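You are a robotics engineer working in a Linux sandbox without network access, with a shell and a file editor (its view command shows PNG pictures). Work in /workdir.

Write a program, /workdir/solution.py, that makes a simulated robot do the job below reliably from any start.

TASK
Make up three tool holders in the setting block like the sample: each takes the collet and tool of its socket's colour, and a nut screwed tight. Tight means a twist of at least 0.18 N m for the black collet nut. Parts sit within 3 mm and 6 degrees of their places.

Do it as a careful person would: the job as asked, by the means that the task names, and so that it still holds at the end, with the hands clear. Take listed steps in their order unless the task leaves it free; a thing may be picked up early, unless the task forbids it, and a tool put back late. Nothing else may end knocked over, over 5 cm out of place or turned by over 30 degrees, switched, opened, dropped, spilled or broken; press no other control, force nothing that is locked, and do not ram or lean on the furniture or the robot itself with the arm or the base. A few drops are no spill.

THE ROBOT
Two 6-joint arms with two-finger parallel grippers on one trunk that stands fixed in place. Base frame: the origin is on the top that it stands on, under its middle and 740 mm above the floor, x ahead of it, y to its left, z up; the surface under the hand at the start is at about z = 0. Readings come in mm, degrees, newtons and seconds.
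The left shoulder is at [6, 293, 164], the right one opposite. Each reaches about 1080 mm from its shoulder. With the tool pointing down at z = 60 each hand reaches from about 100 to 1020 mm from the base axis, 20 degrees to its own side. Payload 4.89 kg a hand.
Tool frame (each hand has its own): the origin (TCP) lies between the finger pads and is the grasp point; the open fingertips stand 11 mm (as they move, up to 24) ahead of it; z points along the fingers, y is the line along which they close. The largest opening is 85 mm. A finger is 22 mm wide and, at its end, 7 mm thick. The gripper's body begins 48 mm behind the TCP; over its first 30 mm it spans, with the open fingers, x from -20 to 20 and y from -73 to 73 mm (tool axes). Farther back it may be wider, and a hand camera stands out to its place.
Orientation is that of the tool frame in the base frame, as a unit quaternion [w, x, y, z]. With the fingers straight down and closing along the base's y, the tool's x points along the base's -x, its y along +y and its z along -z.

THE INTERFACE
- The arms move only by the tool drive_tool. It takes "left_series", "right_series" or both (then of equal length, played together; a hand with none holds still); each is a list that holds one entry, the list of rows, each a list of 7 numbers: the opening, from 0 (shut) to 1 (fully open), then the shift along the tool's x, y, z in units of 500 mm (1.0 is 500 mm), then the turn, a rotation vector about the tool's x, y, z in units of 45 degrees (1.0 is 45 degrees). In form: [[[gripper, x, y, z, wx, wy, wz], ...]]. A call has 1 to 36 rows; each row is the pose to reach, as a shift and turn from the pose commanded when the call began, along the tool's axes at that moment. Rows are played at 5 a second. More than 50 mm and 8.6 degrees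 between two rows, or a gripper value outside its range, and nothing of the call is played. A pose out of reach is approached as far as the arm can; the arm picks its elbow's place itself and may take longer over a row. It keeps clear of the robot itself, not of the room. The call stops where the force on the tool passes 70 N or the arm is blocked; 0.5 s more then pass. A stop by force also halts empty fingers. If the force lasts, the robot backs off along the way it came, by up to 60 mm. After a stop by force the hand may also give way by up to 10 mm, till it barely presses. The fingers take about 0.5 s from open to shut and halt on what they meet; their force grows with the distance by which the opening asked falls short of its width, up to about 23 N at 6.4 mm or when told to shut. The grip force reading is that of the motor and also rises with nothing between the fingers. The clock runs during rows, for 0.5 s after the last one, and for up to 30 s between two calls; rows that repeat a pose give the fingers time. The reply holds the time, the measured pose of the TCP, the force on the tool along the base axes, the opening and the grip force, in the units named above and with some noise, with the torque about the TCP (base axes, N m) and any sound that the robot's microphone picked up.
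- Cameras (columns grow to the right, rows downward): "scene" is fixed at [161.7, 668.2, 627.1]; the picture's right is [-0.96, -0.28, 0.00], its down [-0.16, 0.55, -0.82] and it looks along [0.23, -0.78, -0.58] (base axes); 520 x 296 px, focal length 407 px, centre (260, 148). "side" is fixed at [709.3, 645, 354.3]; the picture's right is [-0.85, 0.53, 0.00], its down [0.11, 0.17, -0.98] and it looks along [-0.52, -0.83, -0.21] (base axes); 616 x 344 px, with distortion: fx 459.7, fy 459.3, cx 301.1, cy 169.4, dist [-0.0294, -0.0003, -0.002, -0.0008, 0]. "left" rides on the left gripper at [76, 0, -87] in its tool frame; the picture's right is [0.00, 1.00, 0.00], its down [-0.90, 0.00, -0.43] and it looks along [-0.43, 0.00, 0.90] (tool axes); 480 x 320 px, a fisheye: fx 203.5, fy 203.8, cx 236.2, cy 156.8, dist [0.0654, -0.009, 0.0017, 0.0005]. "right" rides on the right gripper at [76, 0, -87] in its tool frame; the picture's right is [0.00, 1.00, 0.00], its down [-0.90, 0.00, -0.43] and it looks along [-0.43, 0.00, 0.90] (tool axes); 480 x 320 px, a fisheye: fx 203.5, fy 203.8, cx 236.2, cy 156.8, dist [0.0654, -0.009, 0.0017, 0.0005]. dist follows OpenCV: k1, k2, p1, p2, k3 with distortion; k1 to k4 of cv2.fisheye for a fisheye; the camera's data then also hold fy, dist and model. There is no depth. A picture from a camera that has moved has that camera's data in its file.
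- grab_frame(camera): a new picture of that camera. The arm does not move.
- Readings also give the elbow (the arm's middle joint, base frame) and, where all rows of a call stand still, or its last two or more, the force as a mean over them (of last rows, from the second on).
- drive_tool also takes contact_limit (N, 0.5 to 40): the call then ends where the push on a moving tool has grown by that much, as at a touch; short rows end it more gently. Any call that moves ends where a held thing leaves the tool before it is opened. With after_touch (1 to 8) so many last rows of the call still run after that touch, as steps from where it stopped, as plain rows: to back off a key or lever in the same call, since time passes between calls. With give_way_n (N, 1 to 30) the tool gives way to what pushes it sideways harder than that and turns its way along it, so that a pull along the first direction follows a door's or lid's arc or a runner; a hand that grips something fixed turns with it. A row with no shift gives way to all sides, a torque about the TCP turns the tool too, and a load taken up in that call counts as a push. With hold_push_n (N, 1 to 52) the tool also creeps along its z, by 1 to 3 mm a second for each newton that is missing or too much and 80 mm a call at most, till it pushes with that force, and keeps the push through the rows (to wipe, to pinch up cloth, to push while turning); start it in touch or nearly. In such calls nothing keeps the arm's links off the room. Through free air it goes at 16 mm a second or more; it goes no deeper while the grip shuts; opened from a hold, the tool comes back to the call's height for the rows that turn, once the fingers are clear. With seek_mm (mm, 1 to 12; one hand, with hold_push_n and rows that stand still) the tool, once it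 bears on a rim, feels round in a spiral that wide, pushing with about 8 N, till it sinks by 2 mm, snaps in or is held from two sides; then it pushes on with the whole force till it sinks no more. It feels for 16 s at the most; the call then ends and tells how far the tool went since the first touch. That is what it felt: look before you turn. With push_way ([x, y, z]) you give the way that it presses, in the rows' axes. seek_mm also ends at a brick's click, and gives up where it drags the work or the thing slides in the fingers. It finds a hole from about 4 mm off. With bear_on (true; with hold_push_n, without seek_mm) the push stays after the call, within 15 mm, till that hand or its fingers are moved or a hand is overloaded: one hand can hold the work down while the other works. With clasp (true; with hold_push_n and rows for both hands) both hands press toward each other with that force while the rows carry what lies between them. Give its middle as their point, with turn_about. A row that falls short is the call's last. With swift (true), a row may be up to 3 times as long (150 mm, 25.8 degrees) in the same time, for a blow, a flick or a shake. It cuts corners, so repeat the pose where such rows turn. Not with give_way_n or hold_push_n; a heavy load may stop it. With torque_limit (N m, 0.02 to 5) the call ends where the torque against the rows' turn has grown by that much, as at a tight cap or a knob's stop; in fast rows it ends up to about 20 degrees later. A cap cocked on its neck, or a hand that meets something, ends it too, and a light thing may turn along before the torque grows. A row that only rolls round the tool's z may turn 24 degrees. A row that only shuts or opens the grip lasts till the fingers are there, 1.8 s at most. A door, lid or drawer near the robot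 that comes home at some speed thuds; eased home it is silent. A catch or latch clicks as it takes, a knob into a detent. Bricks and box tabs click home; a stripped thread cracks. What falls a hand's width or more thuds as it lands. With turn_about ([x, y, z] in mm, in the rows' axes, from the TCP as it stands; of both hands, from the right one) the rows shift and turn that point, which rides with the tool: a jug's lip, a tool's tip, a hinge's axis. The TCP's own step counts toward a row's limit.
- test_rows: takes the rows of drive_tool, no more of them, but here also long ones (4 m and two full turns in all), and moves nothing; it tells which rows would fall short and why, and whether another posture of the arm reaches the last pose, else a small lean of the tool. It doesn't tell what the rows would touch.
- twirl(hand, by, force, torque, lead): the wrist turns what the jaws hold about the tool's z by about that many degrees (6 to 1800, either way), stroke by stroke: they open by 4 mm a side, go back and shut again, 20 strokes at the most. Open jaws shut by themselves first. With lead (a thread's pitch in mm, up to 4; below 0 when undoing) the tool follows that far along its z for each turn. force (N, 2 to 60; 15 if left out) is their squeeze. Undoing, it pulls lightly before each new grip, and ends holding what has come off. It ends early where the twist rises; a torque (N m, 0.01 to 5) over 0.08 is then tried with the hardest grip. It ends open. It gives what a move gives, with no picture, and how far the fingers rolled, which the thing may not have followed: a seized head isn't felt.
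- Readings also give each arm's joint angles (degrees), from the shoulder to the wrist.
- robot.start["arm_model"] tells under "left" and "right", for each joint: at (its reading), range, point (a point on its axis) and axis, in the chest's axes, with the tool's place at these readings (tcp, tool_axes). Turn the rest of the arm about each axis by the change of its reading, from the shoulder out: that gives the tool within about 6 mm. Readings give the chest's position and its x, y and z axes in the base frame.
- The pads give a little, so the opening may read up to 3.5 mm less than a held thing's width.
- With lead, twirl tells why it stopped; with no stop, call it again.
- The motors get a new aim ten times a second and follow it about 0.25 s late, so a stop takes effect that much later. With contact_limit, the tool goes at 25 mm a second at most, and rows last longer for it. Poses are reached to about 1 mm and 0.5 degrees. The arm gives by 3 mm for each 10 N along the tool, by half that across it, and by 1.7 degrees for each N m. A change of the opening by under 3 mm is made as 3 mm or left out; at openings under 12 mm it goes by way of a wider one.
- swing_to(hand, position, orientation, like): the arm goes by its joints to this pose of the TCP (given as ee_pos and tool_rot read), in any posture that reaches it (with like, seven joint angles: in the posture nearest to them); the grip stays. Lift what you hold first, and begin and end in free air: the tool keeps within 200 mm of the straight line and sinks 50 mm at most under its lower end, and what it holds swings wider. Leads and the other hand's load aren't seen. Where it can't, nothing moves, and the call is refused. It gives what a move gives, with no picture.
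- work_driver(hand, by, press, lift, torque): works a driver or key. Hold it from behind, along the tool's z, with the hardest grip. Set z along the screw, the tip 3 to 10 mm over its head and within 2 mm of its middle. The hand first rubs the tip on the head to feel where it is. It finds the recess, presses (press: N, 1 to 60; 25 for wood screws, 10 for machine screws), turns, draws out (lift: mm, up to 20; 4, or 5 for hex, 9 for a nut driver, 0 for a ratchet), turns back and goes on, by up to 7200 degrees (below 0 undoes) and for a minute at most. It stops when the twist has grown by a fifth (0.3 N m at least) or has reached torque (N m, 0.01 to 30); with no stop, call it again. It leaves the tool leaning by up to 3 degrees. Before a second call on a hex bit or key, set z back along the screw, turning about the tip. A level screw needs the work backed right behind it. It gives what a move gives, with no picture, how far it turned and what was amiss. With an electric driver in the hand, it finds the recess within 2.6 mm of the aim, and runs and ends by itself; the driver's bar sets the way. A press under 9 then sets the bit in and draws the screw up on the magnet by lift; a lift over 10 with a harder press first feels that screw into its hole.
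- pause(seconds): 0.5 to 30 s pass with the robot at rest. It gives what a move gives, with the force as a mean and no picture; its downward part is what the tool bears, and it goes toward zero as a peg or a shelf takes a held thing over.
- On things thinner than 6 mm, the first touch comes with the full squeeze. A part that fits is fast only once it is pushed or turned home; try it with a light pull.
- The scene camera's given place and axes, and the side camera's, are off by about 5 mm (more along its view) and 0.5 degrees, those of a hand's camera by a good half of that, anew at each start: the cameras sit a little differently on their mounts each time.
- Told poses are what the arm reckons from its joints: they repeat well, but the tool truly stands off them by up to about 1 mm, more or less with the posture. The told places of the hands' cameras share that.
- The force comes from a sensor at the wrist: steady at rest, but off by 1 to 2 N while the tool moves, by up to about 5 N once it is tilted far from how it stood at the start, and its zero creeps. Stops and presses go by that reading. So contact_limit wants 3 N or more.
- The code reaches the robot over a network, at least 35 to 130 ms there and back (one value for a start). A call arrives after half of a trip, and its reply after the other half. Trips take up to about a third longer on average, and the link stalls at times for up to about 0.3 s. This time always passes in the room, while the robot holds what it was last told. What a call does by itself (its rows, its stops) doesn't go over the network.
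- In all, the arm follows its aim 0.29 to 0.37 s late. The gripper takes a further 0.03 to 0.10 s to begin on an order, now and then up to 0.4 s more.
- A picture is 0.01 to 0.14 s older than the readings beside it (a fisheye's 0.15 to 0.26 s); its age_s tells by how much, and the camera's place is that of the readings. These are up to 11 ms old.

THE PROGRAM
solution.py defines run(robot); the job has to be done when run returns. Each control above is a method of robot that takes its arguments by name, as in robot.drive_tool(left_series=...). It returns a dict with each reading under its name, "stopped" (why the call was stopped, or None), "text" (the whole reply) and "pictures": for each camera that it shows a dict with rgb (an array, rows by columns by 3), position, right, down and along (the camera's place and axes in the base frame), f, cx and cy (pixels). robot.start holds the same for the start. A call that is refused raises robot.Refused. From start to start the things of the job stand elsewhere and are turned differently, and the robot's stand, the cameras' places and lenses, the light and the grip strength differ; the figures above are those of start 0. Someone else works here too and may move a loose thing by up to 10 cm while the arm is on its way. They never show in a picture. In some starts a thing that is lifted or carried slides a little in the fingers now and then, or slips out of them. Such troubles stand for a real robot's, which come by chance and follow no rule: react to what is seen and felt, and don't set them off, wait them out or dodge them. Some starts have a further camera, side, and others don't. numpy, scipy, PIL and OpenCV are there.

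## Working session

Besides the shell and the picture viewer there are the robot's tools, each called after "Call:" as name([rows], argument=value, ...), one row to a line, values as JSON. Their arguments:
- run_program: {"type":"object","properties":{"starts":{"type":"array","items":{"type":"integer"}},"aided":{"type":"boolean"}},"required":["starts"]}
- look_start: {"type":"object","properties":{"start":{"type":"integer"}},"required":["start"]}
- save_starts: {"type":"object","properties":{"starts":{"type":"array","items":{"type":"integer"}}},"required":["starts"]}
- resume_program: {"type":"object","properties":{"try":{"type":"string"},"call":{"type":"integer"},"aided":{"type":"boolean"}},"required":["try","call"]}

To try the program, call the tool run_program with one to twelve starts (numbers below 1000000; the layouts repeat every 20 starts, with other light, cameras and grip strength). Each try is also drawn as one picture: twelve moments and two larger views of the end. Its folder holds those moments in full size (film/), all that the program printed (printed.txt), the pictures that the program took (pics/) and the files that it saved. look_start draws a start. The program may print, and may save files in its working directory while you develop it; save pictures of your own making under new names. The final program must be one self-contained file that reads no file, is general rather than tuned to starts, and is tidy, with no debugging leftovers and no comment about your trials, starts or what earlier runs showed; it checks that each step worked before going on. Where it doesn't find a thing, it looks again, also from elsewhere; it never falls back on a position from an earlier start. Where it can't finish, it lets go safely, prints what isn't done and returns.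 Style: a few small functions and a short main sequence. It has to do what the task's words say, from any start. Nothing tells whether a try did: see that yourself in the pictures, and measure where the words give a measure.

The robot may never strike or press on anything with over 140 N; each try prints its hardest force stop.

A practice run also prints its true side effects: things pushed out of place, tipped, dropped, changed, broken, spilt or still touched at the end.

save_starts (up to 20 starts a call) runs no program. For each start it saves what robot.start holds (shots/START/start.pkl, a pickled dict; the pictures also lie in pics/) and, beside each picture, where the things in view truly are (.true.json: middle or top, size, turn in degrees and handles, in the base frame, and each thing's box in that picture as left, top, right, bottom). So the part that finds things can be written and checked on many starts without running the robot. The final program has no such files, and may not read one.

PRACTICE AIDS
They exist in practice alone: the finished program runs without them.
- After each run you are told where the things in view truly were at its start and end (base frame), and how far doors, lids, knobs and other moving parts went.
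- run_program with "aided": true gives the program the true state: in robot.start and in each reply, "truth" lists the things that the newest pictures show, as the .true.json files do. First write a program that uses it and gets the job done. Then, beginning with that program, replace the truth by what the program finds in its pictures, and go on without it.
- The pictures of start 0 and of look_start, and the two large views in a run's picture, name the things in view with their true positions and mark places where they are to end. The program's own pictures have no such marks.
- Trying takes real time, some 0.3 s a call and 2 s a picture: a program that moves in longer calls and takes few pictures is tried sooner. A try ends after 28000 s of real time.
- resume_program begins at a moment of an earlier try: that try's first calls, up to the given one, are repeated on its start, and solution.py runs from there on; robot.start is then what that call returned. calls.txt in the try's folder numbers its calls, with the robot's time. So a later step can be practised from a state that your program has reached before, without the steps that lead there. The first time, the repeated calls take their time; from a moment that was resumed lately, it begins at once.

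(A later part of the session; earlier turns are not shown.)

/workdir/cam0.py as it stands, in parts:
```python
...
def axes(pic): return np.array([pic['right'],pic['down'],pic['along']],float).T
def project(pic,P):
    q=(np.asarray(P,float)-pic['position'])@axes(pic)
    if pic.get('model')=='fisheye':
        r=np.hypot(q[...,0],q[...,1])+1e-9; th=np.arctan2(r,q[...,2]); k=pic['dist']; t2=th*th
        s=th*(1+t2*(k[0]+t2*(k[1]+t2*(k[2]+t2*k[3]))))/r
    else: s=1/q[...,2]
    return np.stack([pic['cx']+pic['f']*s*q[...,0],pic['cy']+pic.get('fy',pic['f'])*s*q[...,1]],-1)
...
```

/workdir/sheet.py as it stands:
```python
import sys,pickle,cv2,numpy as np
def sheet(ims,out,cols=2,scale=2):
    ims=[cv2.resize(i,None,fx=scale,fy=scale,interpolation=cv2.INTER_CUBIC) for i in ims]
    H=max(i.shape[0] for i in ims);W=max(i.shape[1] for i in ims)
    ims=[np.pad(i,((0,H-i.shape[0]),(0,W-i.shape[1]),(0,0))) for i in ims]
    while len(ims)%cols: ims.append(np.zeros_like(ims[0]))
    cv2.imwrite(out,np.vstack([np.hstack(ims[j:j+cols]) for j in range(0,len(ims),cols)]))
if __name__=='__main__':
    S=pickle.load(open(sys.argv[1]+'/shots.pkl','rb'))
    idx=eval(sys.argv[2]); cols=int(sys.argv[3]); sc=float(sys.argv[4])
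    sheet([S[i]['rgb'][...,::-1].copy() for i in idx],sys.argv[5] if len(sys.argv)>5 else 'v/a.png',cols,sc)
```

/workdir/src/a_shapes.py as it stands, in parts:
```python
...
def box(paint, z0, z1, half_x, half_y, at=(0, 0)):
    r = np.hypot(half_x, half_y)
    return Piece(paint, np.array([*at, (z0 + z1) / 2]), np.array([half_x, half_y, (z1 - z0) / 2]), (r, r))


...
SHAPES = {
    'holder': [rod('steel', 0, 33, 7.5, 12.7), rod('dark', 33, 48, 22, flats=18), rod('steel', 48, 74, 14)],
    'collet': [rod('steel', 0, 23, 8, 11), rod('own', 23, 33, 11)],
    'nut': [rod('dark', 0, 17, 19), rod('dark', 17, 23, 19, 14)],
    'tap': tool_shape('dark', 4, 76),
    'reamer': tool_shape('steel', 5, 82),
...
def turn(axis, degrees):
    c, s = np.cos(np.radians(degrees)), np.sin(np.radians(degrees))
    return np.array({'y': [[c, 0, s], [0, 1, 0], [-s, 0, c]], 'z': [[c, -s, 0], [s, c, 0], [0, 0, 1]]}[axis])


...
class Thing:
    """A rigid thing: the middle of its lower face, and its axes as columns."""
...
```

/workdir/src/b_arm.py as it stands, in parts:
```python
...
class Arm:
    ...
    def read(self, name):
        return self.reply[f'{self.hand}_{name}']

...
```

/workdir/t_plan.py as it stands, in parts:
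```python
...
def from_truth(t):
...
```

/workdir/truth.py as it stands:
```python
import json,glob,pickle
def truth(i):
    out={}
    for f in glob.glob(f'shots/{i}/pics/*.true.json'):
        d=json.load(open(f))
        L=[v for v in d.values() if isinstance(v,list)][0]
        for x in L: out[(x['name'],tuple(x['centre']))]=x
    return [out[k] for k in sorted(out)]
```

Call:
run_program(starts=[121,126,127,129,130,131,132,133,134,135,137,138], aided=true)

```text
start 121: the program ran to its end; ended at 360 s after 344 calls; force stops 0; side effects: none; picture: runs/015_start121/film.png
truly, at the start (base frame, mm): tool holder middle [342.0, 381.0, 37.0], turned 148.0 degrees; red collet middle [56.0, -284.0, 17.0], turned 79.0 degrees; red-banded drill middle [272.0, -228.0, 48.0], turned -106.0 degrees; tool holder middle [268.0, 194.0, 37.0], turned -83.0 degrees; blue collet middle [129.0, -84.0, 17.0], turned 179.0 degrees; blue-banded reamer middle [259.0, -276.0, 45.0], turned -106.0 degrees; tool holder middle [346.0, 80.0, 37.0], turned 46.0 degrees; yellow collet middle [440.0, -126.0, 17.0], turned 142.0 degrees; yellow-banded tap middle [286.0, -180.0, 42.0], turned -106.0 degrees; black collet nut middle [337.0, 279.0, 12.0], turned -82.0 degrees; black collet nut middle [151.0, 296.0, 12.0], turned 132.0 degrees; black collet nut middle [312.0, -16.0, 12.0], turned 21.0 degrees; lid middle [560.0, 570.0, 153.0], turned -90.0 degrees; finished sample chuck middle [470.0, 70.0, 82.0], turned -90.0 degrees; penetrating oil can middle [560.0, 570.0, 81.0], turned -90.0 degrees; holder rack middle [230.0, 340.0, 20.0], turned -90.0 degrees
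truly, at the end (base frame, mm): tool holder middle [200.0, 142.0, 45.0], turned 89.0 degrees; red collet middle [200.0, 143.0, 77.0], turned 91.0 degrees; red-banded drill middle [200.0, 142.0, 104.0], turned -120.0 degrees; tool holder middle [200.0, 70.0, 45.0], turned -90.0 degrees; blue collet middle [200.0, 70.0, 77.0], turned -168.0 degrees; blue-banded reamer middle [200.0, 70.0, 101.0], turned -49.0 degrees; tool holder middle [200.0, -2.0, 45.0], turned 90.0 degrees; yellow collet middle [200.0, -3.0, 77.0], turned 174.0 degrees; yellow-banded tap middle [200.0, -3.0, 98.0], turned -75.0 degrees; black collet nut middle [200.0, 142.0, 90.0], turned -83.0 degrees; black collet nut middle [200.0, 70.0, 90.0], turned 119.0 degrees; black collet nut middle [200.0, -2.0, 90.0], turned 37.0 degrees; holder rack middle [230.0, 340.0, 20.0], turned -90.0 degrees; finished sample chuck middle [470.0, 70.0, 82.0], turned -90.0 degrees; tool stand middle [248.0, -221.0, 11.0], turned -106.0 degrees
   TROUBLE slid above holder shift [ 1.2 -1.4  1.2] lean 0.0 w 28.0

real time 512

start 126: the program ran to its end; ended at 357 s after 344 calls; force stops 0; side effects: none; picture: runs/015_start126/film.png
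truly, at the start (base frame, mm): tool holder middle [378.0, 74.0, 37.0], turned 26.0 degrees; red collet middle [170.0, -299.0, 17.0], turned 68.0 degrees; red-banded drill middle [365.0, -280.0, 48.0], turned -90.0 degrees; tool holder middle [229.0, 276.0, 37.0], turned 128.0 degrees; blue collet middle [436.0, -70.0, 17.0], turned 104.0 degrees; blue-banded reamer middle [365.0, -330.0, 45.0], turned -90.0 degrees; tool holder middle [497.0, 77.0, 37.0], turned 59.0 degrees; yellow collet middle [232.0, -254.0, 17.0], turned 123.0 degrees; yellow-banded tap middle [365.0, -230.0, 42.0], turned -90.0 degrees; black collet nut middle [165.0, -96.0, 12.0], turned -33.0 degrees; black collet nut middle [436.0, -297.0, 12.0], turned -89.0 degrees; black collet nut middle [461.0, -191.0, 12.0], turned -92.0 degrees; finished sample chuck middle [570.0, -30.0, 82.0], turned -90.0 degrees; lid middle [660.0, 470.0, 153.0], turned -90.0 degrees; penetrating oil can middle [660.0, 470.0, 81.0], turned -90.0 degrees; tool stand middle [340.0, -280.0, 11.0], turned -90.0 degrees
truly, at the end (base frame, mm): tool holder middle [300.0, -102.0, 45.0], turned 90.0 degrees; red collet middle [299.0, 42.0, 77.0], turned 85.0 degrees; red-banded drill middle [299.0, 41.0, 104.0], turned -45.0 degrees; tool holder middle [300.0, 42.0, 45.0], turned 90.0 degrees; blue collet middle [301.0, -30.0, 77.0], turned 120.0 degrees; blue-banded reamer middle [301.0, -30.0, 101.0], turned -32.0 degrees; tool holder middle [300.0, -30.0, 45.0], turned 91.0 degrees; yellow collet middle [300.0, -102.0, 77.0], turned 134.0 degrees; yellow-banded tap middle [300.0, -103.0, 98.0], turned -60.0 degrees; black collet nut middle [300.0, -102.0, 90.0], turned -46.0 degrees; black collet nut middle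 [300.0, 42.0, 90.0], turned -44.0 degrees; black collet nut middle [300.0, -30.0, 90.0], turned -61.0 degrees; holder rack middle [330.0, 240.0, 20.0], turned -90.0 degrees; finished sample chuck middle [570.0, -30.0, 82.0], turned -90.0 degrees; tool stand middle [340.0, -280.0, 11.0], turned -90.0 degrees

real time 515

start 127: the program ran to its end; ended at 363 s after 344 calls; force stops 0; side effects: none; picture: runs/015_start127/film.png
truly, at the start (base frame, mm): tool holder middle [414.0, 91.0, 37.0], turned -62.0 degrees; red collet middle [420.0, -211.0, 17.0], turned -49.0 degrees; red-banded drill middle [327.0, -369.0, 48.0], turned -71.0 degrees; tool holder middle [247.0, -24.0, 37.0], turned -74.0 degrees; blue collet middle [411.0, -375.0, 17.0], turned -13.0 degrees; blue-banded reamer middle [343.0, -416.0, 45.0], turned -71.0 degrees; tool holder middle [235.0, 243.0, 37.0], turned -22.0 degrees; yellow collet middle [443.0, -418.0, 17.0], turned -74.0 degrees; yellow-banded tap middle [311.0, -321.0, 42.0], turned -71.0 degrees; black collet nut middle [226.0, -179.0, 12.0], turned 149.0 degrees; black collet nut middle [393.0, -86.0, 12.0], turned 72.0 degrees; black collet nut middle [535.0, -466.0, 12.0], turned -120.0 degrees; finished sample chuck middle [570.0, -130.0, 82.0], turned -90.0 degrees; lid middle [660.0, 370.0, 153.0], turned -90.0 degrees; penetrating oil can middle [660.0, 370.0, 81.0], turned -90.0 degrees; tool stand middle [303.0, -377.0, 11.0], turned -71.0 degrees
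truly, at the end (base frame, mm): tool holder middle [300.0, -130.0, 45.0], turned -90.0 degrees; red collet middle [299.0, -57.0, 77.0], turned -17.0 degrees; red-banded drill middle [299.0, -57.0, 104.0], turned -10.0 degrees; tool holder middle [300.0, -202.0, 45.0], turned -90.0 degrees; blue collet middle [299.0, -130.0, 77.0], turned 30.0 degrees; blue-banded reamer middle [299.0, -130.0, 101.0], turned -13.0 degrees; tool holder middle [300.0, -58.0, 45.0], turned -90.0 degrees; yellow collet middle [300.0, -202.0, 77.0], turned -28.0 degrees; yellow-banded tap middle [300.0, -202.0, 98.0], turned -39.0 degrees; black collet nut middle [300.0, -202.0, 90.0], turned 134.0 degrees; black collet nut middle [300.0, -130.0, 90.0], turned 73.0 degrees; black collet nut middle [300.0, -58.0, 90.0], turned -60.0 degrees; holder rack middle [330.0, 140.0, 20.0], turned -90.0 degrees; finished sample chuck middle [570.0, -130.0, 82.0], turned -90.0 degrees; tool stand middle [303.0, -377.0, 11.0], turned -71.0 degrees
   TROUBLE slid above holder shift [ 0.1 -1.2  3.4] lean 0.0 w 27.2

real time 498

start 129: the program ran to its end; ended at 280 s after 278 calls; force stops 0; side effects: none; picture: runs/015_start129/film.png
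truly, at the start (base frame, mm): tool holder middle [448.0, -23.0, 37.0], turned -50.0 degrees; red collet middle [440.0, -139.0, 17.0], turned 87.0 degrees; red-banded drill middle [377.0, -288.0, 48.0], turned -99.0 degrees; tool holder middle [376.0, 48.0, 37.0], turned 122.0 degrees; blue collet middle [446.0, -92.0, 17.0], turned 81.0 degrees; blue-banded reamer middle [369.0, -337.0, 45.0], turned -99.0 degrees; tool holder middle [202.0, 6.0, 37.0], turned -51.0 degrees; yellow collet middle [107.0, -290.0, 17.0], turned -141.0 degrees; yellow-banded tap middle [385.0, -239.0, 42.0], turned -99.0 degrees; black collet nut middle [558.0, 106.0, 12.0], turned -131.0 degrees; black collet nut middle [156.0, 84.0, 12.0], turned -24.0 degrees; black collet nut middle [374.0, -132.0, 12.0], turned 137.0 degrees; lid middle [660.0, 470.0, 153.0], turned -90.0 degrees; penetrating oil can middle [660.0, 470.0, 81.0], turned -90.0 degrees; finished sample chuck middle [570.0, -30.0, 82.0], turned -90.0 degrees; holder rack middle [330.0, 240.0, 20.0], turned -90.0 degrees
truly, at the end (base frame, mm): tool holder middle [300.0, 42.0, 45.0], turned -90.0 degrees; red collet middle [301.0, 42.0, 77.0], turned 96.0 degrees; red-banded drill middle [300.0, 42.0, 104.0], turned -57.0 degrees; tool holder middle [362.0, 85.0, 21.0], turned 150.0 degrees; blue collet middle [446.0, -92.0, 17.0], turned 81.0 degrees; blue-banded reamer middle [369.0, -337.0, 45.0], turned -99.0 degrees; tool holder middle [300.0, -102.0, 45.0], turned -89.0 degrees; yellow collet middle [300.0, -102.0, 77.0], turned -158.0 degrees; yellow-banded tap middle [300.0, -102.0, 98.0], turned -67.0 degrees; black collet nut middle [558.0, 106.0, 12.0], turned -131.0 degrees; black collet nut middle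 [300.0, 42.0, 90.0], turned -38.0 degrees; black collet nut middle [300.0, -102.0, 90.0], turned 152.0 degrees; holder rack middle [330.0, 240.0, 20.0], turned -90.0 degrees; finished sample chuck middle [570.0, -30.0, 82.0], turned -90.0 degrees; tool stand middle [352.0, -284.0, 11.0], turned -99.0 degrees
TROUBLE stopped in row 4 (right hand): the held thing left the tool; the commanded pose is now the measured one [376.  49. 135.   0.   0.] 0.0 77.0
   part now (array([362.,  85.,  21.]), np.float64(67.0))
   part now (array([362.,  85.,  21.]), np.float64(67.0))
TROUBLE stopped in row 4 (right hand): the held thing left the tool; the commanded pose is now the measured one [ 440. -140.  103. -120.   -0.] 0.0 145.3
   part now (array([ 441., -139.,   17.]), np.float64(0.0))
   part now (array([ 441., -139.,   17.]), np.float64(0.0))

real time 384

start 130: the program ran to its end; ended at 316 s after 306 calls; force stops 0; side effects: none; picture: runs/015_start130/film.png
truly, at the start (base frame, mm): tool holder middle [163.0, -66.0, 37.0], turned 13.0 degrees; red collet middle [383.0, -335.0, 17.0], turned 14.0 degrees; red-banded drill middle [297.0, -431.0, 48.0], turned -105.0 degrees; tool holder middle [528.0, 171.0, 37.0], turned -132.0 degrees; blue collet middle [452.0, -278.0, 17.0], turned -109.0 degrees; blue-banded reamer middle [284.0, -480.0, 45.0], turned -105.0 degrees; tool holder middle [169.0, 299.0, 37.0], turned -41.0 degrees; yellow collet middle [440.0, -89.0, 17.0], turned -77.0 degrees; yellow-banded tap middle [310.0, -383.0, 42.0], turned -105.0 degrees; black collet nut middle [232.0, -62.0, 12.0], turned -70.0 degrees; black collet nut middle [186.0, -213.0, 12.0], turned -45.0 degrees; black collet nut middle [531.0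, -23.0, 12.0], turned -36.0 degrees; finished sample chuck middle [570.0, -130.0, 82.0], turned -90.0 degrees; lid middle [660.0, 370.0, 153.0], turned -90.0 degrees; penetrating oil can middle [660.0, 370.0, 81.0], turned -90.0 degrees; holder rack middle [330.0, 140.0, 20.0], turned -90.0 degrees
truly, at the end (base frame, mm): tool holder middle [300.0, -202.0, 45.0], turned -90.0 degrees; red collet middle [371.0, -333.0, 10.0], turned -26.0 degrees; red-banded drill middle [297.0, -431.0, 48.0], turned -105.0 degrees; tool holder middle [300.0, -130.0, 45.0], turned -91.0 degrees; blue collet middle [300.0, -130.0, 77.0], turned -74.0 degrees; blue-banded reamer middle [300.0, -130.0, 101.0], turned -15.0 degrees; tool holder middle [300.0, -58.0, 45.0], turned -91.0 degrees; yellow collet middle [300.0, -202.0, 77.0], turned -89.0 degrees; yellow-banded tap middle [300.0, -202.0, 98.0], turned -60.0 degrees; black collet nut middle [300.0, -130.0, 90.0], turned -84.0 degrees; black collet nut middle [300.0, -202.0, 90.0], turned -45.0 degrees; black collet nut middle [531.0, -23.0, 12.0], turned -36.0 degrees; finished sample chuck middle [570.0, -130.0, 82.0], turned -90.0 degrees; holder rack middle [330.0, 140.0, 20.0], turned -90.0 degrees; tool stand middle [273.0, -425.0, 11.0], turned -105.0 degrees
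TROUBLE stopped in row 4 (right hand): the held thing left the tool; the commanded pose is now the measured one [163. -66. 135.  45.  -0.] 0.0 53.2
   part now (array([163., -66.,  37.]), np.float64(0.0))
   part now (array([163., -66.,  37.]), np.float64(0.0))
TROUBLE stopped in row 4 (right hand): the held thing left the tool; the commanded pose is now the measured one [ 376. -212.  129.  -25.   -0.] 0.0 204.8
   part now (array([ 371., -333.,   10.]), np.float64(83.0))
   part now (array([ 371., -333.,   10.]), np.float64(83.0))

real time 434

start 131: the program ran to its end; ended at 388 s after 347 calls; force stops 0; side effects: none; picture: runs/015_start131/film.png
truly, at the start (base frame, mm): tool holder middle [139.0, 108.0, 37.0], turned 57.0 degrees; red collet middle [210.0, -380.0, 17.0], turned -1.0 degrees; red-banded drill middle [338.0, -468.0, 48.0], turned -78.0 degrees; tool holder middle [238.0, -169.0, 37.0], turned 70.0 degrees; blue collet middle [400.0, -349.0, 17.0], turned 116.0 degrees; blue-banded reamer middle [348.0, -517.0, 45.0], turned -78.0 degrees; tool holder middle [441.0, -9.0, 37.0], turned -153.0 degrees; yellow collet middle [220.0, -109.0, 17.0], turned 39.0 degrees; yellow-banded tap middle [328.0, -419.0, 42.0], turned -78.0 degrees; black collet nut middle [442.0, -91.0, 12.0], turned -70.0 degrees; black collet nut middle [373.0, -169.0, 12.0], turned 105.0 degrees; black collet nut middle [449.0, -160.0, 12.0], turned 171.0 degrees; lid middle [660.0, 320.0, 153.0], turned -90.0 degrees; penetrating oil can middle [660.0, 320.0, 81.0], turned -90.0 degrees; finished sample chuck middle [570.0, -180.0, 82.0], turned -90.0 degrees; holder rack middle [330.0, 90.0, 20.0], turned -90.0 degrees
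truly, at the end (base frame, mm): tool holder middle [300.0, -108.0, 45.0], turned -89.0 degrees; red collet middle [301.0, -108.0, 77.0], turned 43.0 degrees; red-banded drill middle [301.0, -108.0, 104.0], turned -2.0 degrees; tool holder middle [300.0, -252.0, 45.0], turned 89.0 degrees; blue collet middle [300.0, -179.0, 77.0], turned -136.0 degrees; blue-banded reamer middle [300.0, -179.0, 101.0], turned -20.0 degrees; tool holder middle [300.0, -180.0, 45.0], turned -90.0 degrees; yellow collet middle [300.0, -252.0, 77.0], turned 12.0 degrees; yellow-banded tap middle [300.0, -252.0, 98.0], turned -31.0 degrees; black collet nut middle [300.0, -108.0, 90.0], turned -69.0 degrees; black collet nut middle [300.0, -252.0, 90.0], turned 90.0 degrees; black collet nut middle [300.0, -180.0, 90.0], turned 171.0 degrees; holder rack middle [330.0, 90.0, 20.0], turned -90.0 degrees; finished sample chuck middle [570.0, -180.0, 82.0], turned -90.0 degrees; tool stand middle [313.0, -473.0, 11.0], turned -78.0 degrees

real time 537

start 132: the program ran to its end; ended at 376 s after 345 calls; force stops 0; side effects: none; picture: runs/015_start132/film.png
truly, at the start (base frame, mm): tool holder middle [460.0, -143.0, 37.0], turned -174.0 degrees; red collet middle [418.0, -468.0, 17.0], turned 116.0 degrees; red-banded drill middle [257.0, -387.0, 48.0], turned -60.0 degrees; tool holder middle [257.0, 69.0, 37.0], turned 74.0 degrees; blue collet middle [413.0, -398.0, 17.0], turned 105.0 degrees; blue-banded reamer middle [282.0, -431.0, 45.0], turned -60.0 degrees; tool holder middle [434.0, 21.0, 37.0], turned -44.0 degrees; yellow collet middle [509.0, -295.0, 17.0], turned 52.0 degrees; yellow-banded tap middle [232.0, -344.0, 42.0], turned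 -60.0 degrees; black collet nut middle [444.0, 117.0, 12.0], turned -131.0 degrees; black collet nut middle [201.0, -72.0, 12.0], turned -59.0 degrees; black collet nut middle [183.0, -193.0, 12.0], turned 103.0 degrees; finished sample chuck middle [570.0, -130.0, 82.0], turned -90.0 degrees; lid middle [660.0, 370.0, 153.0], turned -90.0 degrees; penetrating oil can middle [660.0, 370.0, 81.0], turned -90.0 degrees; holder rack middle [330.0, 140.0, 20.0], turned -90.0 degrees
truly, at the end (base frame, mm): tool holder middle [300.0, -202.0, 45.0], turned -90.0 degrees; red collet middle [301.0, -57.0, 77.0], turned -172.0 degrees; red-banded drill middle [301.0, -57.0, 104.0], turned -1.0 degrees; tool holder middle [300.0, -58.0, 45.0], turned 90.0 degrees; blue collet middle [300.0, -130.0, 77.0], turned 150.0 degrees; blue-banded reamer middle [300.0, -129.0, 101.0], turned 0.0 degrees; tool holder middle [300.0, -130.0, 45.0], turned -90.0 degrees; yellow collet middle [300.0, -202.0, 77.0], turned 62.0 degrees; yellow-banded tap middle [300.0, -202.0, 98.0], turned -30.0 degrees; black collet nut middle [300.0, -58.0, 90.0], turned -138.0 degrees; black collet nut middle [300.0, -130.0, 90.0], turned -74.0 degrees; black collet nut middle [300.0, -202.0, 90.0], turned 88.0 degrees; holder rack middle [330.0, 140.0, 20.0], turned -90.0 degrees; finished sample chuck middle [570.0, -130.0, 82.0], turned -90.0 degrees; tool stand middle [235.0, -400.0, 11.0], turned -60.0 degrees
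   TROUBLE slid lifted nut shift [ 0.9 -0.5  3.4] lean 0.0 w 36.5

real time 488

start 133: the program ran to its end; ended at 390 s after 367 calls; force stops 0; side effects: none; picture: runs/015_start133/film.png
truly, at the start (base frame, mm): tool holder middle [240.0, 62.0, 37.0], turned 115.0 degrees; red collet middle [443.0, -351.0, 17.0], turned 169.0 degrees; red-banded drill middle [313.0, -435.0, 48.0], turned -105.0 degrees; tool holder middle [452.0, 0.0, 37.0], turned 119.0 degrees; blue collet middle [319.0, -11.0, 25.0], turned -173.0 degrees; blue-banded reamer middle [300.0, -483.0, 45.0], turned -105.0 degrees; tool holder middle [188.0, -130.0, 37.0], turned 8.0 degrees; yellow collet middle [432.0, -124.0, 17.0], turned 27.0 degrees; yellow-banded tap middle [326.0, -386.0, 42.0], turned -105.0 degrees; black collet nut middle [162.0, 120.0, 12.0], turned -147.0 degrees; black collet nut middle [355.0, -287.0, 12.0], turned 34.0 degrees; black collet nut middle [223.0, -40.0, 12.0], turned -30.0 degrees; lid middle [660.0, 370.0, 153.0], turned -90.0 degrees; penetrating oil can middle [660.0, 370.0, 81.0], turned -90.0 degrees; holder rack middle [330.0, 140.0, 20.0], turned -90.0 degrees; finished sample chuck middle [570.0, -130.0, 82.0], turned -90.0 degrees
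truly, at the end (base frame, mm): tool holder middle [300.0, -58.0, 45.0], turned 89.0 degrees; red collet middle [300.0, -58.0, 77.0], turned -162.0 degrees; red-banded drill middle [300.0, -58.0, 104.0], turned 30.0 degrees; tool holder middle [300.0, -130.0, 45.0], turned 90.0 degrees; blue collet middle [301.0, -129.0, 77.0], turned -176.0 degrees; blue-banded reamer middle [301.0, -129.0, 101.0], turned -30.0 degrees; tool holder middle [300.0, -202.0, 45.0], turned -90.0 degrees; yellow collet middle [300.0, -202.0, 77.0], turned 30.0 degrees; yellow-banded tap middle [301.0, -202.0, 98.0], turned -60.0 degrees; black collet nut middle [300.0, -58.0, 90.0], turned -179.0 degrees; black collet nut middle [300.0, -202.0, 90.0], turned 49.0 degrees; black collet nut middle [300.0, -130.0, 90.0], turned -45.0 degrees; holder rack middle [330.0, 140.0, 20.0], turned -90.0 degrees; finished sample chuck middle [570.0, -130.0, 82.0], turned -90.0 degrees; tool stand middle [289.0, -428.0, 11.0], turned -105.0 degrees
   TROUBLE slid gripped collet shift [1.3 4.8 1.1] lean 6.0 w 22.8
   TROUBLE slid lifted collet shift [0.6 0.2 0.3] lean 5.0 w 22.4
   TROUBLE slid above collet shift [-0.5  0.1 -0.1] lean 4.0 w 22.4
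TROUBLE the arm fell short [ 438. -351.   95. -165.   -1.] 40.1 181.9
   part now (array([ 443., -351.,   17.]), np.float64(0.0))
   part now (array([ 443., -351.,   17.]), np.float64(0.0))
  MOVED near collet [ 443. -351.   17.] -> [ 477. -268.   17.] lean 0 hand [ 443. -351.   98. -165.    0.]

real time 520

start 134: the program ran to its end; ended at 281 s after 267 calls; force stops 0; side effects: none; picture: runs/015_start134/film.png
truly, at the start (base frame, mm): tool holder middle [512.0, 76.0, 37.0], turned -9.0 degrees; red collet middle [405.0, -213.0, 17.0], turned -119.0 degrees; red-banded drill middle [334.0, -362.0, 48.0], turned -85.0 degrees; tool holder middle [405.0, 197.0, 37.0], turned -165.0 degrees; blue collet middle [167.0, -162.0, 17.0], turned 149.0 degrees; blue-banded reamer middle [338.0, -411.0, 45.0], turned -85.0 degrees; tool holder middle [177.0, 255.0, 37.0], turned 149.0 degrees; yellow collet middle [383.0, -140.0, 17.0], turned -48.0 degrees; yellow-banded tap middle [329.0, -312.0, 42.0], turned -85.0 degrees; black collet nut middle [160.0, -85.0, 12.0], turned -37.0 degrees; black collet nut middle [339.0, -197.0, 12.0], turned 119.0 degrees; black collet nut middle [346.0, -2.0, 12.0], turned -176.0 degrees; lid middle [610.0, 370.0, 153.0], turned -90.0 degrees; finished sample chuck middle [520.0, -130.0, 82.0], turned -90.0 degrees; penetrating oil can middle [610.0, 370.0, 81.0], turned -90.0 degrees
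truly, at the end (base frame, mm): tool holder middle [250.0, -202.0, 45.0], turned -90.0 degrees; red collet middle [405.0, -213.0, 17.0], turned -119.0 degrees; red-banded drill middle [334.0, -362.0, 48.0], turned -85.0 degrees; tool holder middle [250.0, -130.0, 45.0], turned -90.0 degrees; blue collet middle [250.0, -130.0, 77.0], turned 148.0 degrees; blue-banded reamer middle [250.0, -130.0, 101.0], turned -30.0 degrees; tool holder middle [174.0, 218.0, 21.0], turned 141.0 degrees; yellow collet middle [250.0, -202.0, 77.0], turned -49.0 degrees; yellow-banded tap middle [250.0, -203.0, 98.0], turned -52.0 degrees; black collet nut middle [250.0, -130.0, 90.0], turned -52.0 degrees; black collet nut middle [250.0, -202.0, 90.0], turned 119.0 degrees; black collet nut middle [346.0, -2.0, 12.0], turned -176.0 degrees; finished sample chuck middle [520.0, -130.0, 82.0], turned -90.0 degrees; tool stand middle [309.0, -364.0, 11.0], turned -85.0 degrees; holder rack middle [280.0, 140.0, 20.0], turned -90.0 degrees
TROUBLE stopped in row 5 (right hand): the held thing left the tool; the commanded pose is now the measured one [240.  82. 149.  43.  -0.] 0.0 115.5
   part now (array([174., 218.,  21.]), np.float64(67.0))
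   part now (array([174., 218.,  21.]), np.float64(67.0))
   TROUBLE slid lifted reamer shift [-0.1  0.1 24.1] lean 0.0 w 9.8
   TROUBLE slid above reamer shift [ 0.1 -0.9  2.2] lean 0.0 w 9.8

real time 399

start 135: the program ran to its end; ended at 354 s after 340 calls; force stops 0; side effects: none; picture: runs/015_start135/film.png
truly, at the start (base frame, mm): tool holder middle [398.0, 141.0, 37.0], turned 89.0 degrees; red collet middle [360.0, -121.0, 17.0], turned 144.0 degrees; red-banded drill middle [261.0, -297.0, 48.0], turned -119.0 degrees; tool holder middle [550.0, 128.0, 37.0], turned -142.0 degrees; blue collet middle [349.0, -221.0, 17.0], turned 17.0 degrees; blue-banded reamer middle [237.0, -341.0, 45.0], turned -119.0 degrees; tool holder middle [449.0, -77.0, 37.0], turned -93.0 degrees; yellow collet middle [528.0, -187.0, 17.0], turned -106.0 degrees; yellow-banded tap middle [285.0, -253.0, 42.0], turned -119.0 degrees; black collet nut middle [531.0, 273.0, 12.0], turned 165.0 degrees; black collet nut middle [470.0, -303.0, 12.0], turned 165.0 degrees; black collet nut middle [372.0, -293.0, 12.0], turned 44.0 degrees; lid middle [660.0, 470.0, 153.0], turned -90.0 degrees; finished sample chuck middle [570.0, -30.0, 82.0], turned -90.0 degrees; penetrating oil can middle [660.0, 470.0, 81.0], turned -90.0 degrees; holder rack middle [330.0, 240.0, 20.0], turned -90.0 degrees
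truly, at the end (base frame, mm): tool holder middle [300.0, -30.0, 45.0], turned 90.0 degrees; red collet middle [300.0, 42.0, 77.0], turned 163.0 degrees; red-banded drill middle [300.0, 42.0, 104.0], turned -74.0 degrees; tool holder middle [300.0, 42.0, 45.0], turned -90.0 degrees; blue collet middle [300.0, -30.0, 77.0], turned 45.0 degrees; blue-banded reamer middle [300.0, -30.0, 101.0], turned -74.0 degrees; tool holder middle [300.0, -102.0, 45.0], turned -91.0 degrees; yellow collet middle [300.0, -102.0, 77.0], turned -90.0 degrees; yellow-banded tap middle [300.0, -102.0, 98.0], turned -90.0 degrees; black collet nut middle [300.0, 42.0, 90.0], turned 165.0 degrees; black collet nut middle [300.0, -30.0, 90.0], turned -150.0 degrees; black collet nut middle [300.0, -102.0, 90.0], turned 74.0 degrees; holder rack middle [330.0, 240.0, 20.0], turned -90.0 degrees; finished sample chuck middle [570.0, -30.0, 82.0], turned -90.0 degrees; tool stand middle [239.0, -285.0, 11.0], turned -119.0 degrees

real time 499

start 137: the program ran to its end; ended at 304 s after 287 calls; force stops 0; side effects: none; picture: runs/015_start137/film.png
truly, at the start (base frame, mm): tool holder middle [214.0, 207.0, 37.0], turned -102.0 degrees; red collet middle [546.0, -319.0, 17.0], turned -34.0 degrees; red-banded drill middle [368.0, -375.0, 48.0], turned -88.0 degrees; tool holder middle [203.0, -48.0, 37.0], turned -63.0 degrees; blue collet middle [162.0, -311.0, 17.0], turned -21.0 degrees; blue-banded reamer middle [370.0, -425.0, 45.0], turned -88.0 degrees; tool holder middle [414.0, 181.0, 37.0], turned 56.0 degrees; yellow collet middle [443.0, -191.0, 17.0], turned 122.0 degrees; yellow-banded tap middle [365.0, -325.0, 42.0], turned -88.0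 degrees; black collet nut middle [377.0, 10.0, 12.0], turned 4.0 degrees; black collet nut middle [319.0, -253.0, 12.0], turned 165.0 degrees; black collet nut middle [436.0, -78.0, 12.0], turned 47.0 degrees; lid middle [660.0, 420.0, 153.0], turned -90.0 degrees; penetrating oil can middle [660.0, 420.0, 81.0], turned -90.0 degrees; finished sample chuck middle [570.0, -80.0, 82.0], turned -90.0 degrees; holder rack middle [330.0, 190.0, 20.0], turned -90.0 degrees
truly, at the end (base frame, mm): tool holder middle [300.0, -8.0, 45.0], turned -90.0 degrees; red collet middle [301.0, -7.0, 77.0], turned 15.0 degrees; red-banded drill middle [300.0, -7.0, 104.0], turned -27.0 degrees; tool holder middle [183.0, -110.0, 21.0], turned -41.0 degrees; blue collet middle [301.0, -79.0, 77.0], turned -3.0 degrees; blue-banded reamer middle [301.0, -79.0, 101.0], turned -29.0 degrees; tool holder middle [300.0, -80.0, 45.0], turned 90.0 degrees; yellow collet middle [443.0, -191.0, 17.0], turned 122.0 degrees; yellow-banded tap middle [365.0, -325.0, 42.0], turned -88.0 degrees; black collet nut middle [300.0, -80.0, 90.0], turned 19.0 degrees; black collet nut middle [319.0, -253.0, 12.0], turned 165.0 degrees; black collet nut middle [300.0, -8.0, 90.0], turned 62.0 degrees; holder rack middle [330.0, 190.0, 20.0], turned -90.0 degrees; finished sample chuck middle [570.0, -80.0, 82.0], turned -90.0 degrees; tool stand middle [343.0, -376.0, 11.0], turned -88.0 degrees
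   TROUBLE slid lifted holder shift [ 47.4 -44.2  75.7] lean 67.0 w 0.0
TROUBLE stopped in row 1 (right hand): the held thing left the tool; the commanded pose is now the measured one [203. -48. 135.  30.  -0.] 0.0 56.9
   part now (array([ 183., -110.,   21.]), np.float64(67.0))
   part now (array([ 183., -110.,   21.]), np.float64(67.0))
TROUBLE stopped in row 1 (right hand): the held thing left the tool; the commanded pose is now the measured one [ 377.   10.  116. -210.    0.] 0.0 214.5
   part now (array([374.,   5.,  12.]), np.float64(0.0))
   part now (array([374.,   5.,  12.]), np.float64(0.0))

real time 417

start 138: the program ran to its end; ended at 378 s after 343 calls; force stops 0; side effects: none; picture: runs/015_start138/film.png
truly, at the start (base frame, mm): tool holder middle [448.0, 319.0, 37.0], turned 81.0 degrees; red collet middle [91.0, -266.0, 17.0], turned -5.0 degrees; red-banded drill middle [435.0, -349.0, 48.0], turned -91.0 degrees; tool holder middle [177.0, -54.0, 37.0], turned 58.0 degrees; blue collet middle [434.0, -230.0, 17.0], turned 140.0 degrees; blue-banded reamer middle [434.0, -399.0, 45.0], turned -91.0 degrees; tool holder middle [251.0, 151.0, 37.0], turned 12.0 degrees; yellow collet middle [297.0, -284.0, 17.0], turned -147.0 degrees; yellow-banded tap middle [435.0, -299.0, 42.0], turned -91.0 degrees; black collet nut middle [176.0, 28.0, 12.0], turned -20.0 degrees; black collet nut middle [531.0, 184.0, 12.0], turned -111.0 degrees; black collet nut middle [404.0, -42.0, 12.0], turned 25.0 degrees; finished sample chuck middle [570.0, -80.0, 82.0], turned -90.0 degrees; lid middle [660.0, 420.0, 153.0], turned -90.0 degrees; penetrating oil can middle [660.0, 420.0, 81.0], turned -90.0 degrees; holder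 rack middle [330.0, 190.0, 20.0], turned -90.0 degrees
truly, at the end (base frame, mm): tool holder middle [300.0, -8.0, 45.0], turned 91.0 degrees; red collet middle [300.0, -7.0, 77.0], turned -5.0 degrees; red-banded drill middle [471.0, -63.0, 6.0], turned 157.0 degrees; tool holder middle [300.0, -152.0, 45.0], turned 90.0 degrees; blue collet middle [299.0, -80.0, 77.0], turned 173.0 degrees; blue-banded reamer middle [299.0, -80.0, 101.0], turned -30.0 degrees; tool holder middle [300.0, -80.0, 45.0], turned -89.0 degrees; yellow collet middle [300.0, -152.0, 77.0], turned -117.0 degrees; yellow-banded tap middle [300.0, -152.0, 98.0], turned -59.0 degrees; black collet nut middle [300.0, -80.0, 90.0], turned -51.0 degrees; black collet nut middle [300.0, -8.0, 90.0], turned -108.0 degrees; black collet nut middle [300.0, -152.0, 90.0], turned 28.0 degrees; holder rack middle [330.0, 190.0, 20.0], turned -90.0 degrees; finished sample chuck middle [570.0, -80.0, 82.0], turned -90.0 degrees; tool stand middle [410.0, -349.0, 11.0], turned -91.0 degrees
   TROUBLE slid above reamer shift [-0.4 -1.2  1.9] lean 0.0 w 9.6
TROUBLE stopped in row 9 (right hand): the held thing left the tool; the commanded pose is now the measured one [ 300.   -7.  192. -240.    0.] 0.0 342.9
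   part now (array([460., -58.,   6.]), np.float64(90.0))
   part now (array([471., -63.,   6.]), np.float64(90.0))

real time 505
```

```bash
cd /workdir && cat > t2.py <<'EOF'
import pickle,numpy as np
from sheet import sheet
ims=[]
for r,tag,k in((121,'survey',0),(126,'survey',2),(127,'survey',3),(129,'trouble2',0),(130,'hover',4),(134,'lifted',8),(138,'trouble2',0),(135,'near',6),(132,'above',7),(133,'near',4),(137,'above',1),(131,'placed',8)):
    S=pickle.load(open(f'runs/015_start{r}/shots.pkl','rb'))
    L=[s for s in S if s['tag']==tag]
    ims.append(L[min(k,len(L)-1)]['rgb'][...,::-1].copy())
sheet(ims,'v/a.png',3,1.1)
EOF
python3 t2.py; du -sh runs; df -h . | tail -1
```

```text
987M	runs
/dev/vda        252G  2.5G   79G   3% /
```

View /workdir/v/a.png

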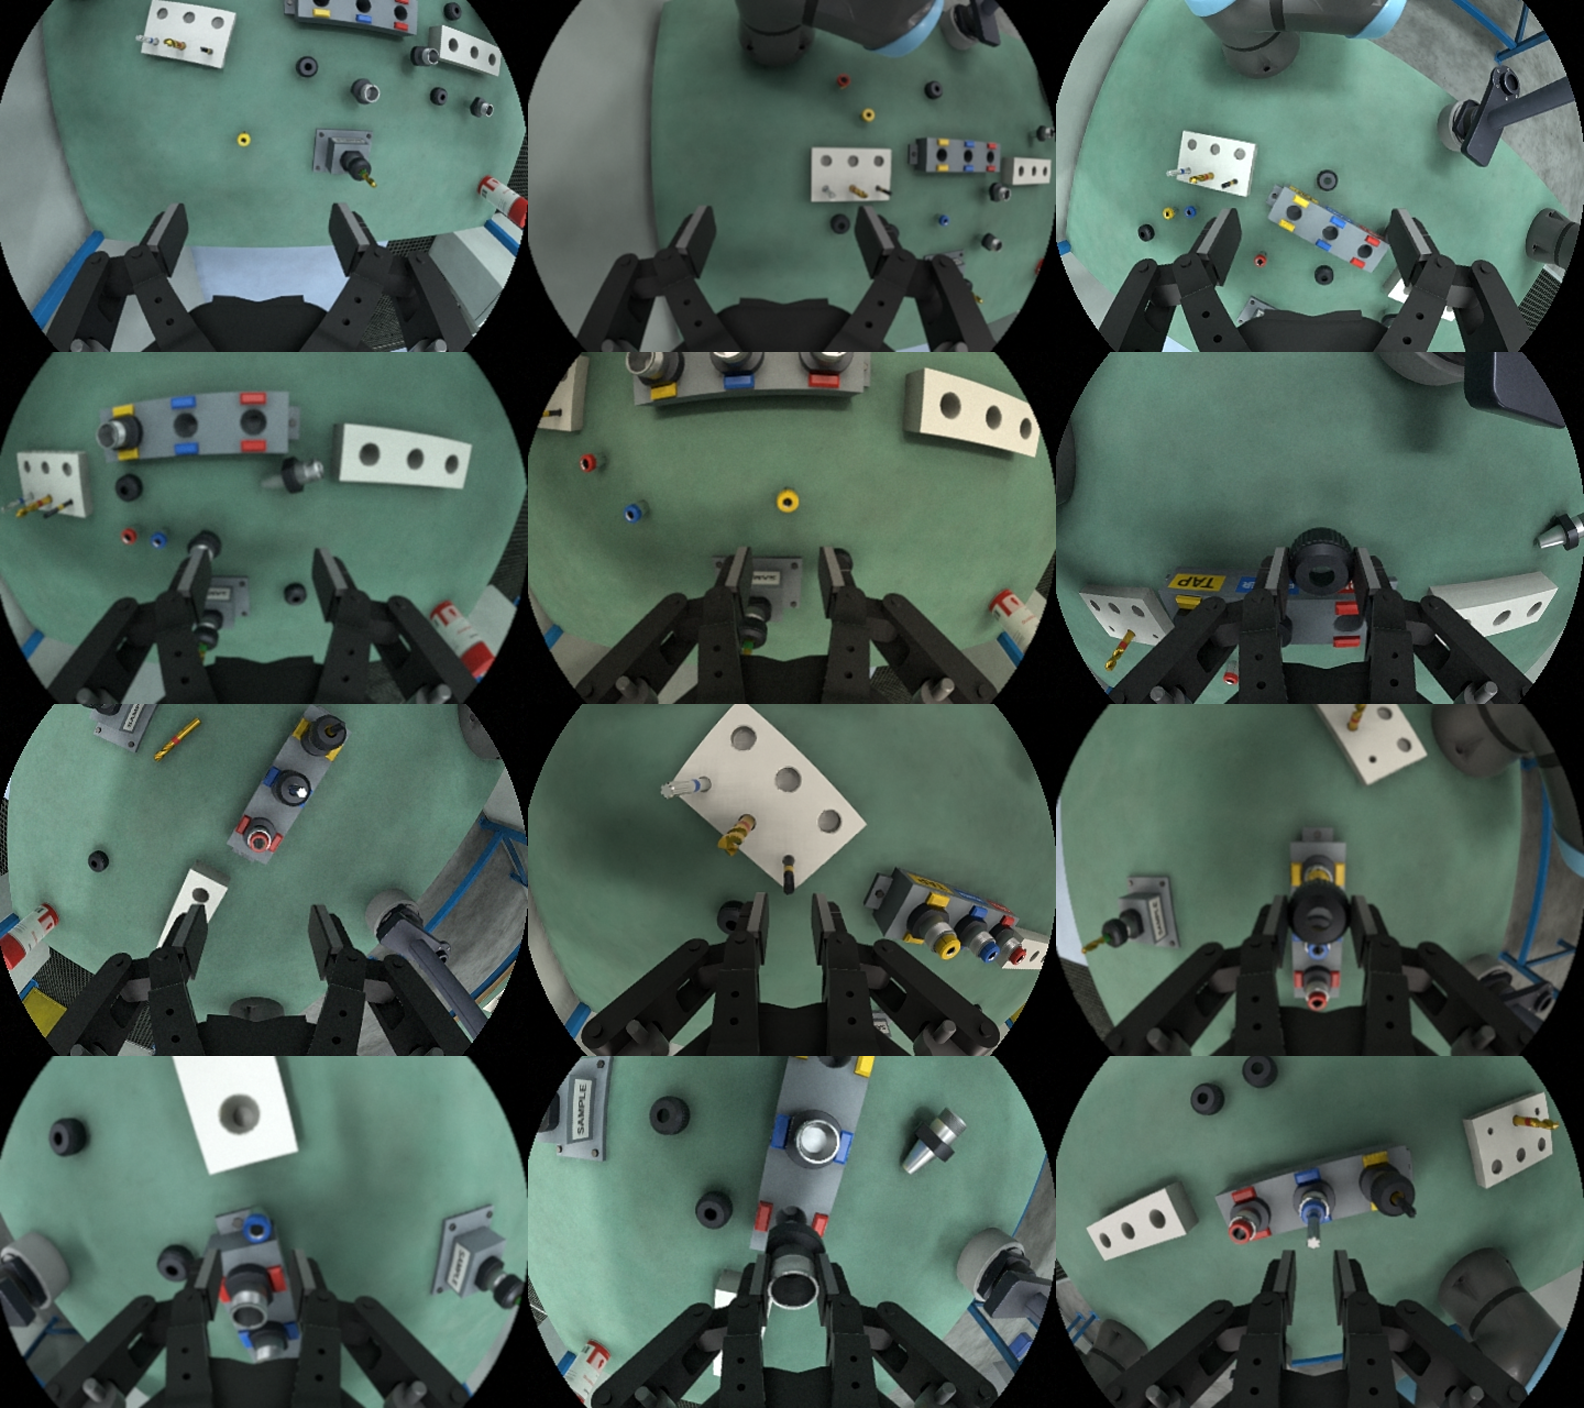

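```bash
cd /workdir && cat > data.py <<'EOF'
import pickle,glob,numpy as np
def load(run):
    return pickle.load(open(glob.glob(f'/workdir/runs/{run}/shots.pkl')[0],'rb'))
RUNS=sorted(p.split('/')[-2] for p in glob.glob('/workdir/runs/01[345]_*/shots.pkl'))
EOF
cat > t3.py <<'EOF'
exec(open('t_plan.py').read().split("if __name__")[0])
from data import *
from cam0 import project
def hull(pic,th,piece):
    a=np.linspace(0,2*np.pi,24,endpoint=False); P=[]
    for s,r in zip((-1,1),piece.radii):
        xy=np.clip(np.c_[np.cos(a),np.sin(a)]*r*(1.5 if r>piece.half[0]+.1 else 1),-piece.half[:2],piece.half[:2]); P.append(np.c_[xy,np.full(24,s*piece.half[2])]+piece.centre)
    uv=project(pic,th.foot+np.vstack(P)@th.axes.T)
    if uv[:,1].max()>180 or uv[:,1].min()<2 or abs(uv[:,0]-240).max()>190: return None
    m=np.zeros((320,480),np.uint8); cv2.fillConvexPoly(m,cv2.convexHull((uv*16).astype(np.int32)),1,shift=4); return m
def er(m,k): return cv2.erode(m,np.ones((2*k+1,2*k+1),np.uint8))
def di(m,k): return cv2.dilate(m,np.ones((2*k+1,2*k+1),np.uint8))
from collections import defaultdict
ALL=defaultdict(list)
for run in RUNS:
    S=load(run); D=defaultdict(list); s0=[from_truth(t) for s in S[:6] for t in s['truth'] if 'sample' in t['name']][0]
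    block=Thing('block',s0.foot-[270,0,0],turn('z',90)); bs=[]
    for n,pic in enumerate(S):
        l=np.log(cv2.GaussianBlur(pic['rgb'],(0,0),.6).astype(np.float32)+10)
        g=(l[...,1]-np.maximum(l[...,0],l[...,2]))[:190,60:420]; b=np.median(l[:190,60:420][g>max(0.05,np.percentile(g,70)*.6)],0); bs.append(b)
        l=l-b; F=np.dstack([l.mean(2),l[...,0]-l[...,1],l[...,2]-l[...,1]])
        def add(k,m):
            if m is not None and m.any(): D[k].append(F[m>0][::3])
        if pic['tag'] not in('hover','near','block'): continue
        for th in filter(None,map(from_truth,pic['truth'])):
            if th.lean>3 or th.foot[2]>5 or np.linalg.norm(th.foot-pic['position'])>330: continue
            M=[hull(pic,th,p) for p in SHAPES[th.kind]]
            if any(m is None for m in M): continue
            if th.kind=='nut': add('nut',er(M[0]|M[1],4)); add('bench',di(M[0]|M[1],12)&~di(M[0]|M[1],5))
            if th.kind=='holder': add('flange',er(M[1]&~M[2],2)); add('neck',er(M[2],3)); add('taper',er(M[0]&~M[1],2))
            if th.kind=='collet': add(th.colour,er(M[1],2)&~er(M[1],5))
            if th.kind in('rack','stand'): add('white',er(M[0],5))
            if th.kind in('drill','reamer','tap'): add(th.kind,er(M[2],2))
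        if pic['tag']=='block':
            add('grey',hull(pic,block,box('grey',40,41,100,26)))
    b=np.array(bs); print(run,'bench',(np.exp(np.median(b,0))-10).round(),'sd',b.std(0).round(2),' '.join('%s %s'%(k,np.median(np.vstack(D[k]),0).round(2)) for k in('nut','grey','white') if D[k]))
    for k in D: ALL[k].append(np.vstack(D[k]))
for k in ALL:
    X=np.vstack(ALL[k]); print(k,len(X),*[np.percentile(X[:,i],[5,25,50,75,95]).round(2) for i in range(3)])
pickle.dump(dict(ALL),open('/tmp/cols.pkl','wb'))
EOF
python3 t3.py
```

```text
013_start5 bench [ 90. 119. 106.] sd [0.09 0.09 0.09] nut [-0.81  0.19  0.17] grey [0.27 0.19 0.15] white [0.69 0.25 0.08]
014_start101 bench [ 97. 120.  97.] sd [0.07 0.07 0.07] nut [-0.71  0.19  0.16] grey [0.17 0.2  0.15]Traceback (most recent call last):
  File "/workdir/t3.py", line 37, in <module>
    for k in D: ALL[k].append(np.vstack(D[k]))
                              ~~~~~~~~~^^^^^^
    return _nx.concatenate(arrs, 0, dtype=dtype, casting=casting)
           ~~~~~~~~~~~~~~~^^^^^^^^^^^^^^^^^^^^^^^^^^^^^^^^^^^^^^^
ValueError: need at least one array to concatenate
```

```bash
cd /workdir && sed -i 's/for k in D: ALL\[k\].append(np.vstack(D\[k\]))/[ALL[k].append(np.vstack(D[k])) for k in D if D[k]]/' t3.py && python3 t3.py
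```

```text
013_start5 bench [ 90. 119. 106.] sd [0.09 0.09 0.09] nut [-0.81  0.19  0.17] grey [0.27 0.19 0.15] white [0.69 0.25 0.08]
014_start101 bench [ 97. 120.  97.] sd [0.07 0.07 0.07] nut [-0.71  0.19  0.16] grey [0.17 0.2  0.15]
014_start102 bench [ 95. 127. 112.] sd [0.11 0.11 0.11] nut [-0.62  0.2   0.16] grey [0.34 0.18 0.14] white [0.61 0.25 0.08]
014_start103 bench [ 78. 106.  93.] sd [0.08 0.08 0.08] nut [-0.78  0.18  0.16] grey [0.23 0.18 0.14] white [0.62 0.26 0.08]
014_start104 bench [118. 153. 125.] sd [0.11 0.11 0.11] nut [-0.83  0.18  0.17] grey [0.31 0.19 0.15] white [0.62 0.26 0.11]
015_start121 bench [ 88. 124. 112.] sd [0.08 0.08 0.08] nut [-0.68  0.19  0.17] grey [0.2  0.2  0.14] white [0.69 0.27 0.09]
015_start126 bench [75. 99. 87.] sd [0.11 0.1  0.1 ] nut [-0.81  0.18  0.16] grey [0.23 0.18 0.15] white [0.64 0.24 0.08]
015_start127 bench [109. 150. 134.] sd [0.07 0.07 0.07] nut [-0.8   0.19  0.16] grey [0.28 0.2  0.14] white [0.64 0.28 0.11]
015_start129 bench [ 75. 106.  93.] sd [0.08 0.08 0.08] nut [-0.7   0.19  0.17] grey [0.27 0.18 0.13] white [0.63 0.25 0.08]
015_start130 bench [ 88. 111.  87.] sd [0.06 0.06 0.06] nut [-0.77  0.18  0.17] grey [0.29 0.19 0.15] white [0.43 0.25 0.08]
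015_start131 bench [ 91. 120. 104.] sd [0.11 0.1  0.11] nut [-0.68  0.21  0.17] grey [0.29 0.2  0.15] white [0.56 0.26 0.09]
015_start132 bench [ 85. 109.  93.] sd [0.1 0.1 0.1] nut [-0.51  0.2   0.17] grey [0.26 0.19 0.15] white [0.67 0.25 0.09]
015_start133 bench [112. 151. 135.] sd [0.07 0.06 0.07] nut [-0.77  0.2   0.17] grey [0.3  0.19 0.14] white [0.66 0.28 0.09]
015_start134 bench [ 86. 117. 104.] sd [0.07 0.08 0.07] nut [-0.78  0.18  0.16] grey [0.31 0.18 0.14] white [0.75 0.26 0.08]
015_start135 bench [ 85. 107.  91.] sd [0.09 0.09 0.09] nut [-0.8   0.18  0.15] grey [0.23 0.18 0.14] white [0.71 0.25 0.08]
015_start137 bench [ 99. 137. 120.] sd [0.11 0.11 0.11] nut [-0.81  0.18  0.16] grey [0.25 0.2  0.15] white [0.65 0.27 0.1 ]
015_start138 bench [ 85. 114. 101.] sd [0.09 0.09 0.09] nut [-0.49  0.21  0.17] grey [0.27 0.19 0.14] white [0.63 0.25 0.08]
red 4183 [-1.18 -0.55 -0.26 -0.02  0.22] [0.15 0.45 0.74 1.03 1.31] [-0.05 -0.    0.03  0.07  0.11]
flange 3590 [-1.23 -0.78 -0.6  -0.48 -0.26] [-0.02  0.11  0.18  0.21  0.23] [0.02 0.1  0.15 0.17 0.19]
neck 9930 [-0.64 -0.27 -0.04  0.14  0.53] [0.17 0.2  0.22 0.24 0.25] [0.08 0.11 0.12 0.13 0.14]
blue 3766 [-0.97 -0.4  -0.17 -0.    0.23] [-0.43 -0.27 -0.12  0.    0.16] [0.09 0.36 0.51 0.61 0.68]
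nut 44654 [-2.02 -0.99 -0.76 -0.49 -0.03] [0.03 0.15 0.19 0.21 0.24] [0.03 0.13 0.16 0.18 0.2 ]
bench 114677 [-0.42 -0.16 -0.05  0.03  0.16] [-0.03 -0.01  0.    0.02  0.04] [-0.02 -0.01  0.    0.01  0.02]
grey 33320 [-0.87  0.06  0.25  0.31  0.37] [0.1  0.18 0.19 0.2  0.41] [-0.05  0.14  0.14  0.15  0.27]
drill 4632 [-0.64 -0.4  -0.2   0.1   0.56] [0.11 0.29 0.37 0.41 0.45] [-1.01 -0.79 -0.49 -0.12  0.07]
yellow 2795 [-0.55 -0.12  0.07  0.17  0.34] [0.14 0.33 0.38 0.41 0.42] [-1.27 -1.05 -0.82 -0.53 -0.12]
tap 1279 [-1.28 -1.03 -0.74 -0.14  0.55] [0.06 0.16 0.21 0.24 0.31] [-0.21  0.07  0.09  0.13  0.17]
reamer 2393 [-0.25  0.07  0.25  0.38  0.68] [0.01 0.17 0.22 0.24 0.26] [-0.01  0.05  0.07  0.09  0.14]
white 106425 [-0.17  0.47  0.64  0.7   0.78] [0.23 0.25 0.25 0.26 0.3 ] [0.04 0.08 0.08 0.09 0.13]
taper 18 [-0.83 -0.74 -0.66 -0.6  -0.52] [-0.09 -0.04 -0.02 -0.01  0.  ] [-0.04 -0.02 -0.02 -0.01  0.  ]
```

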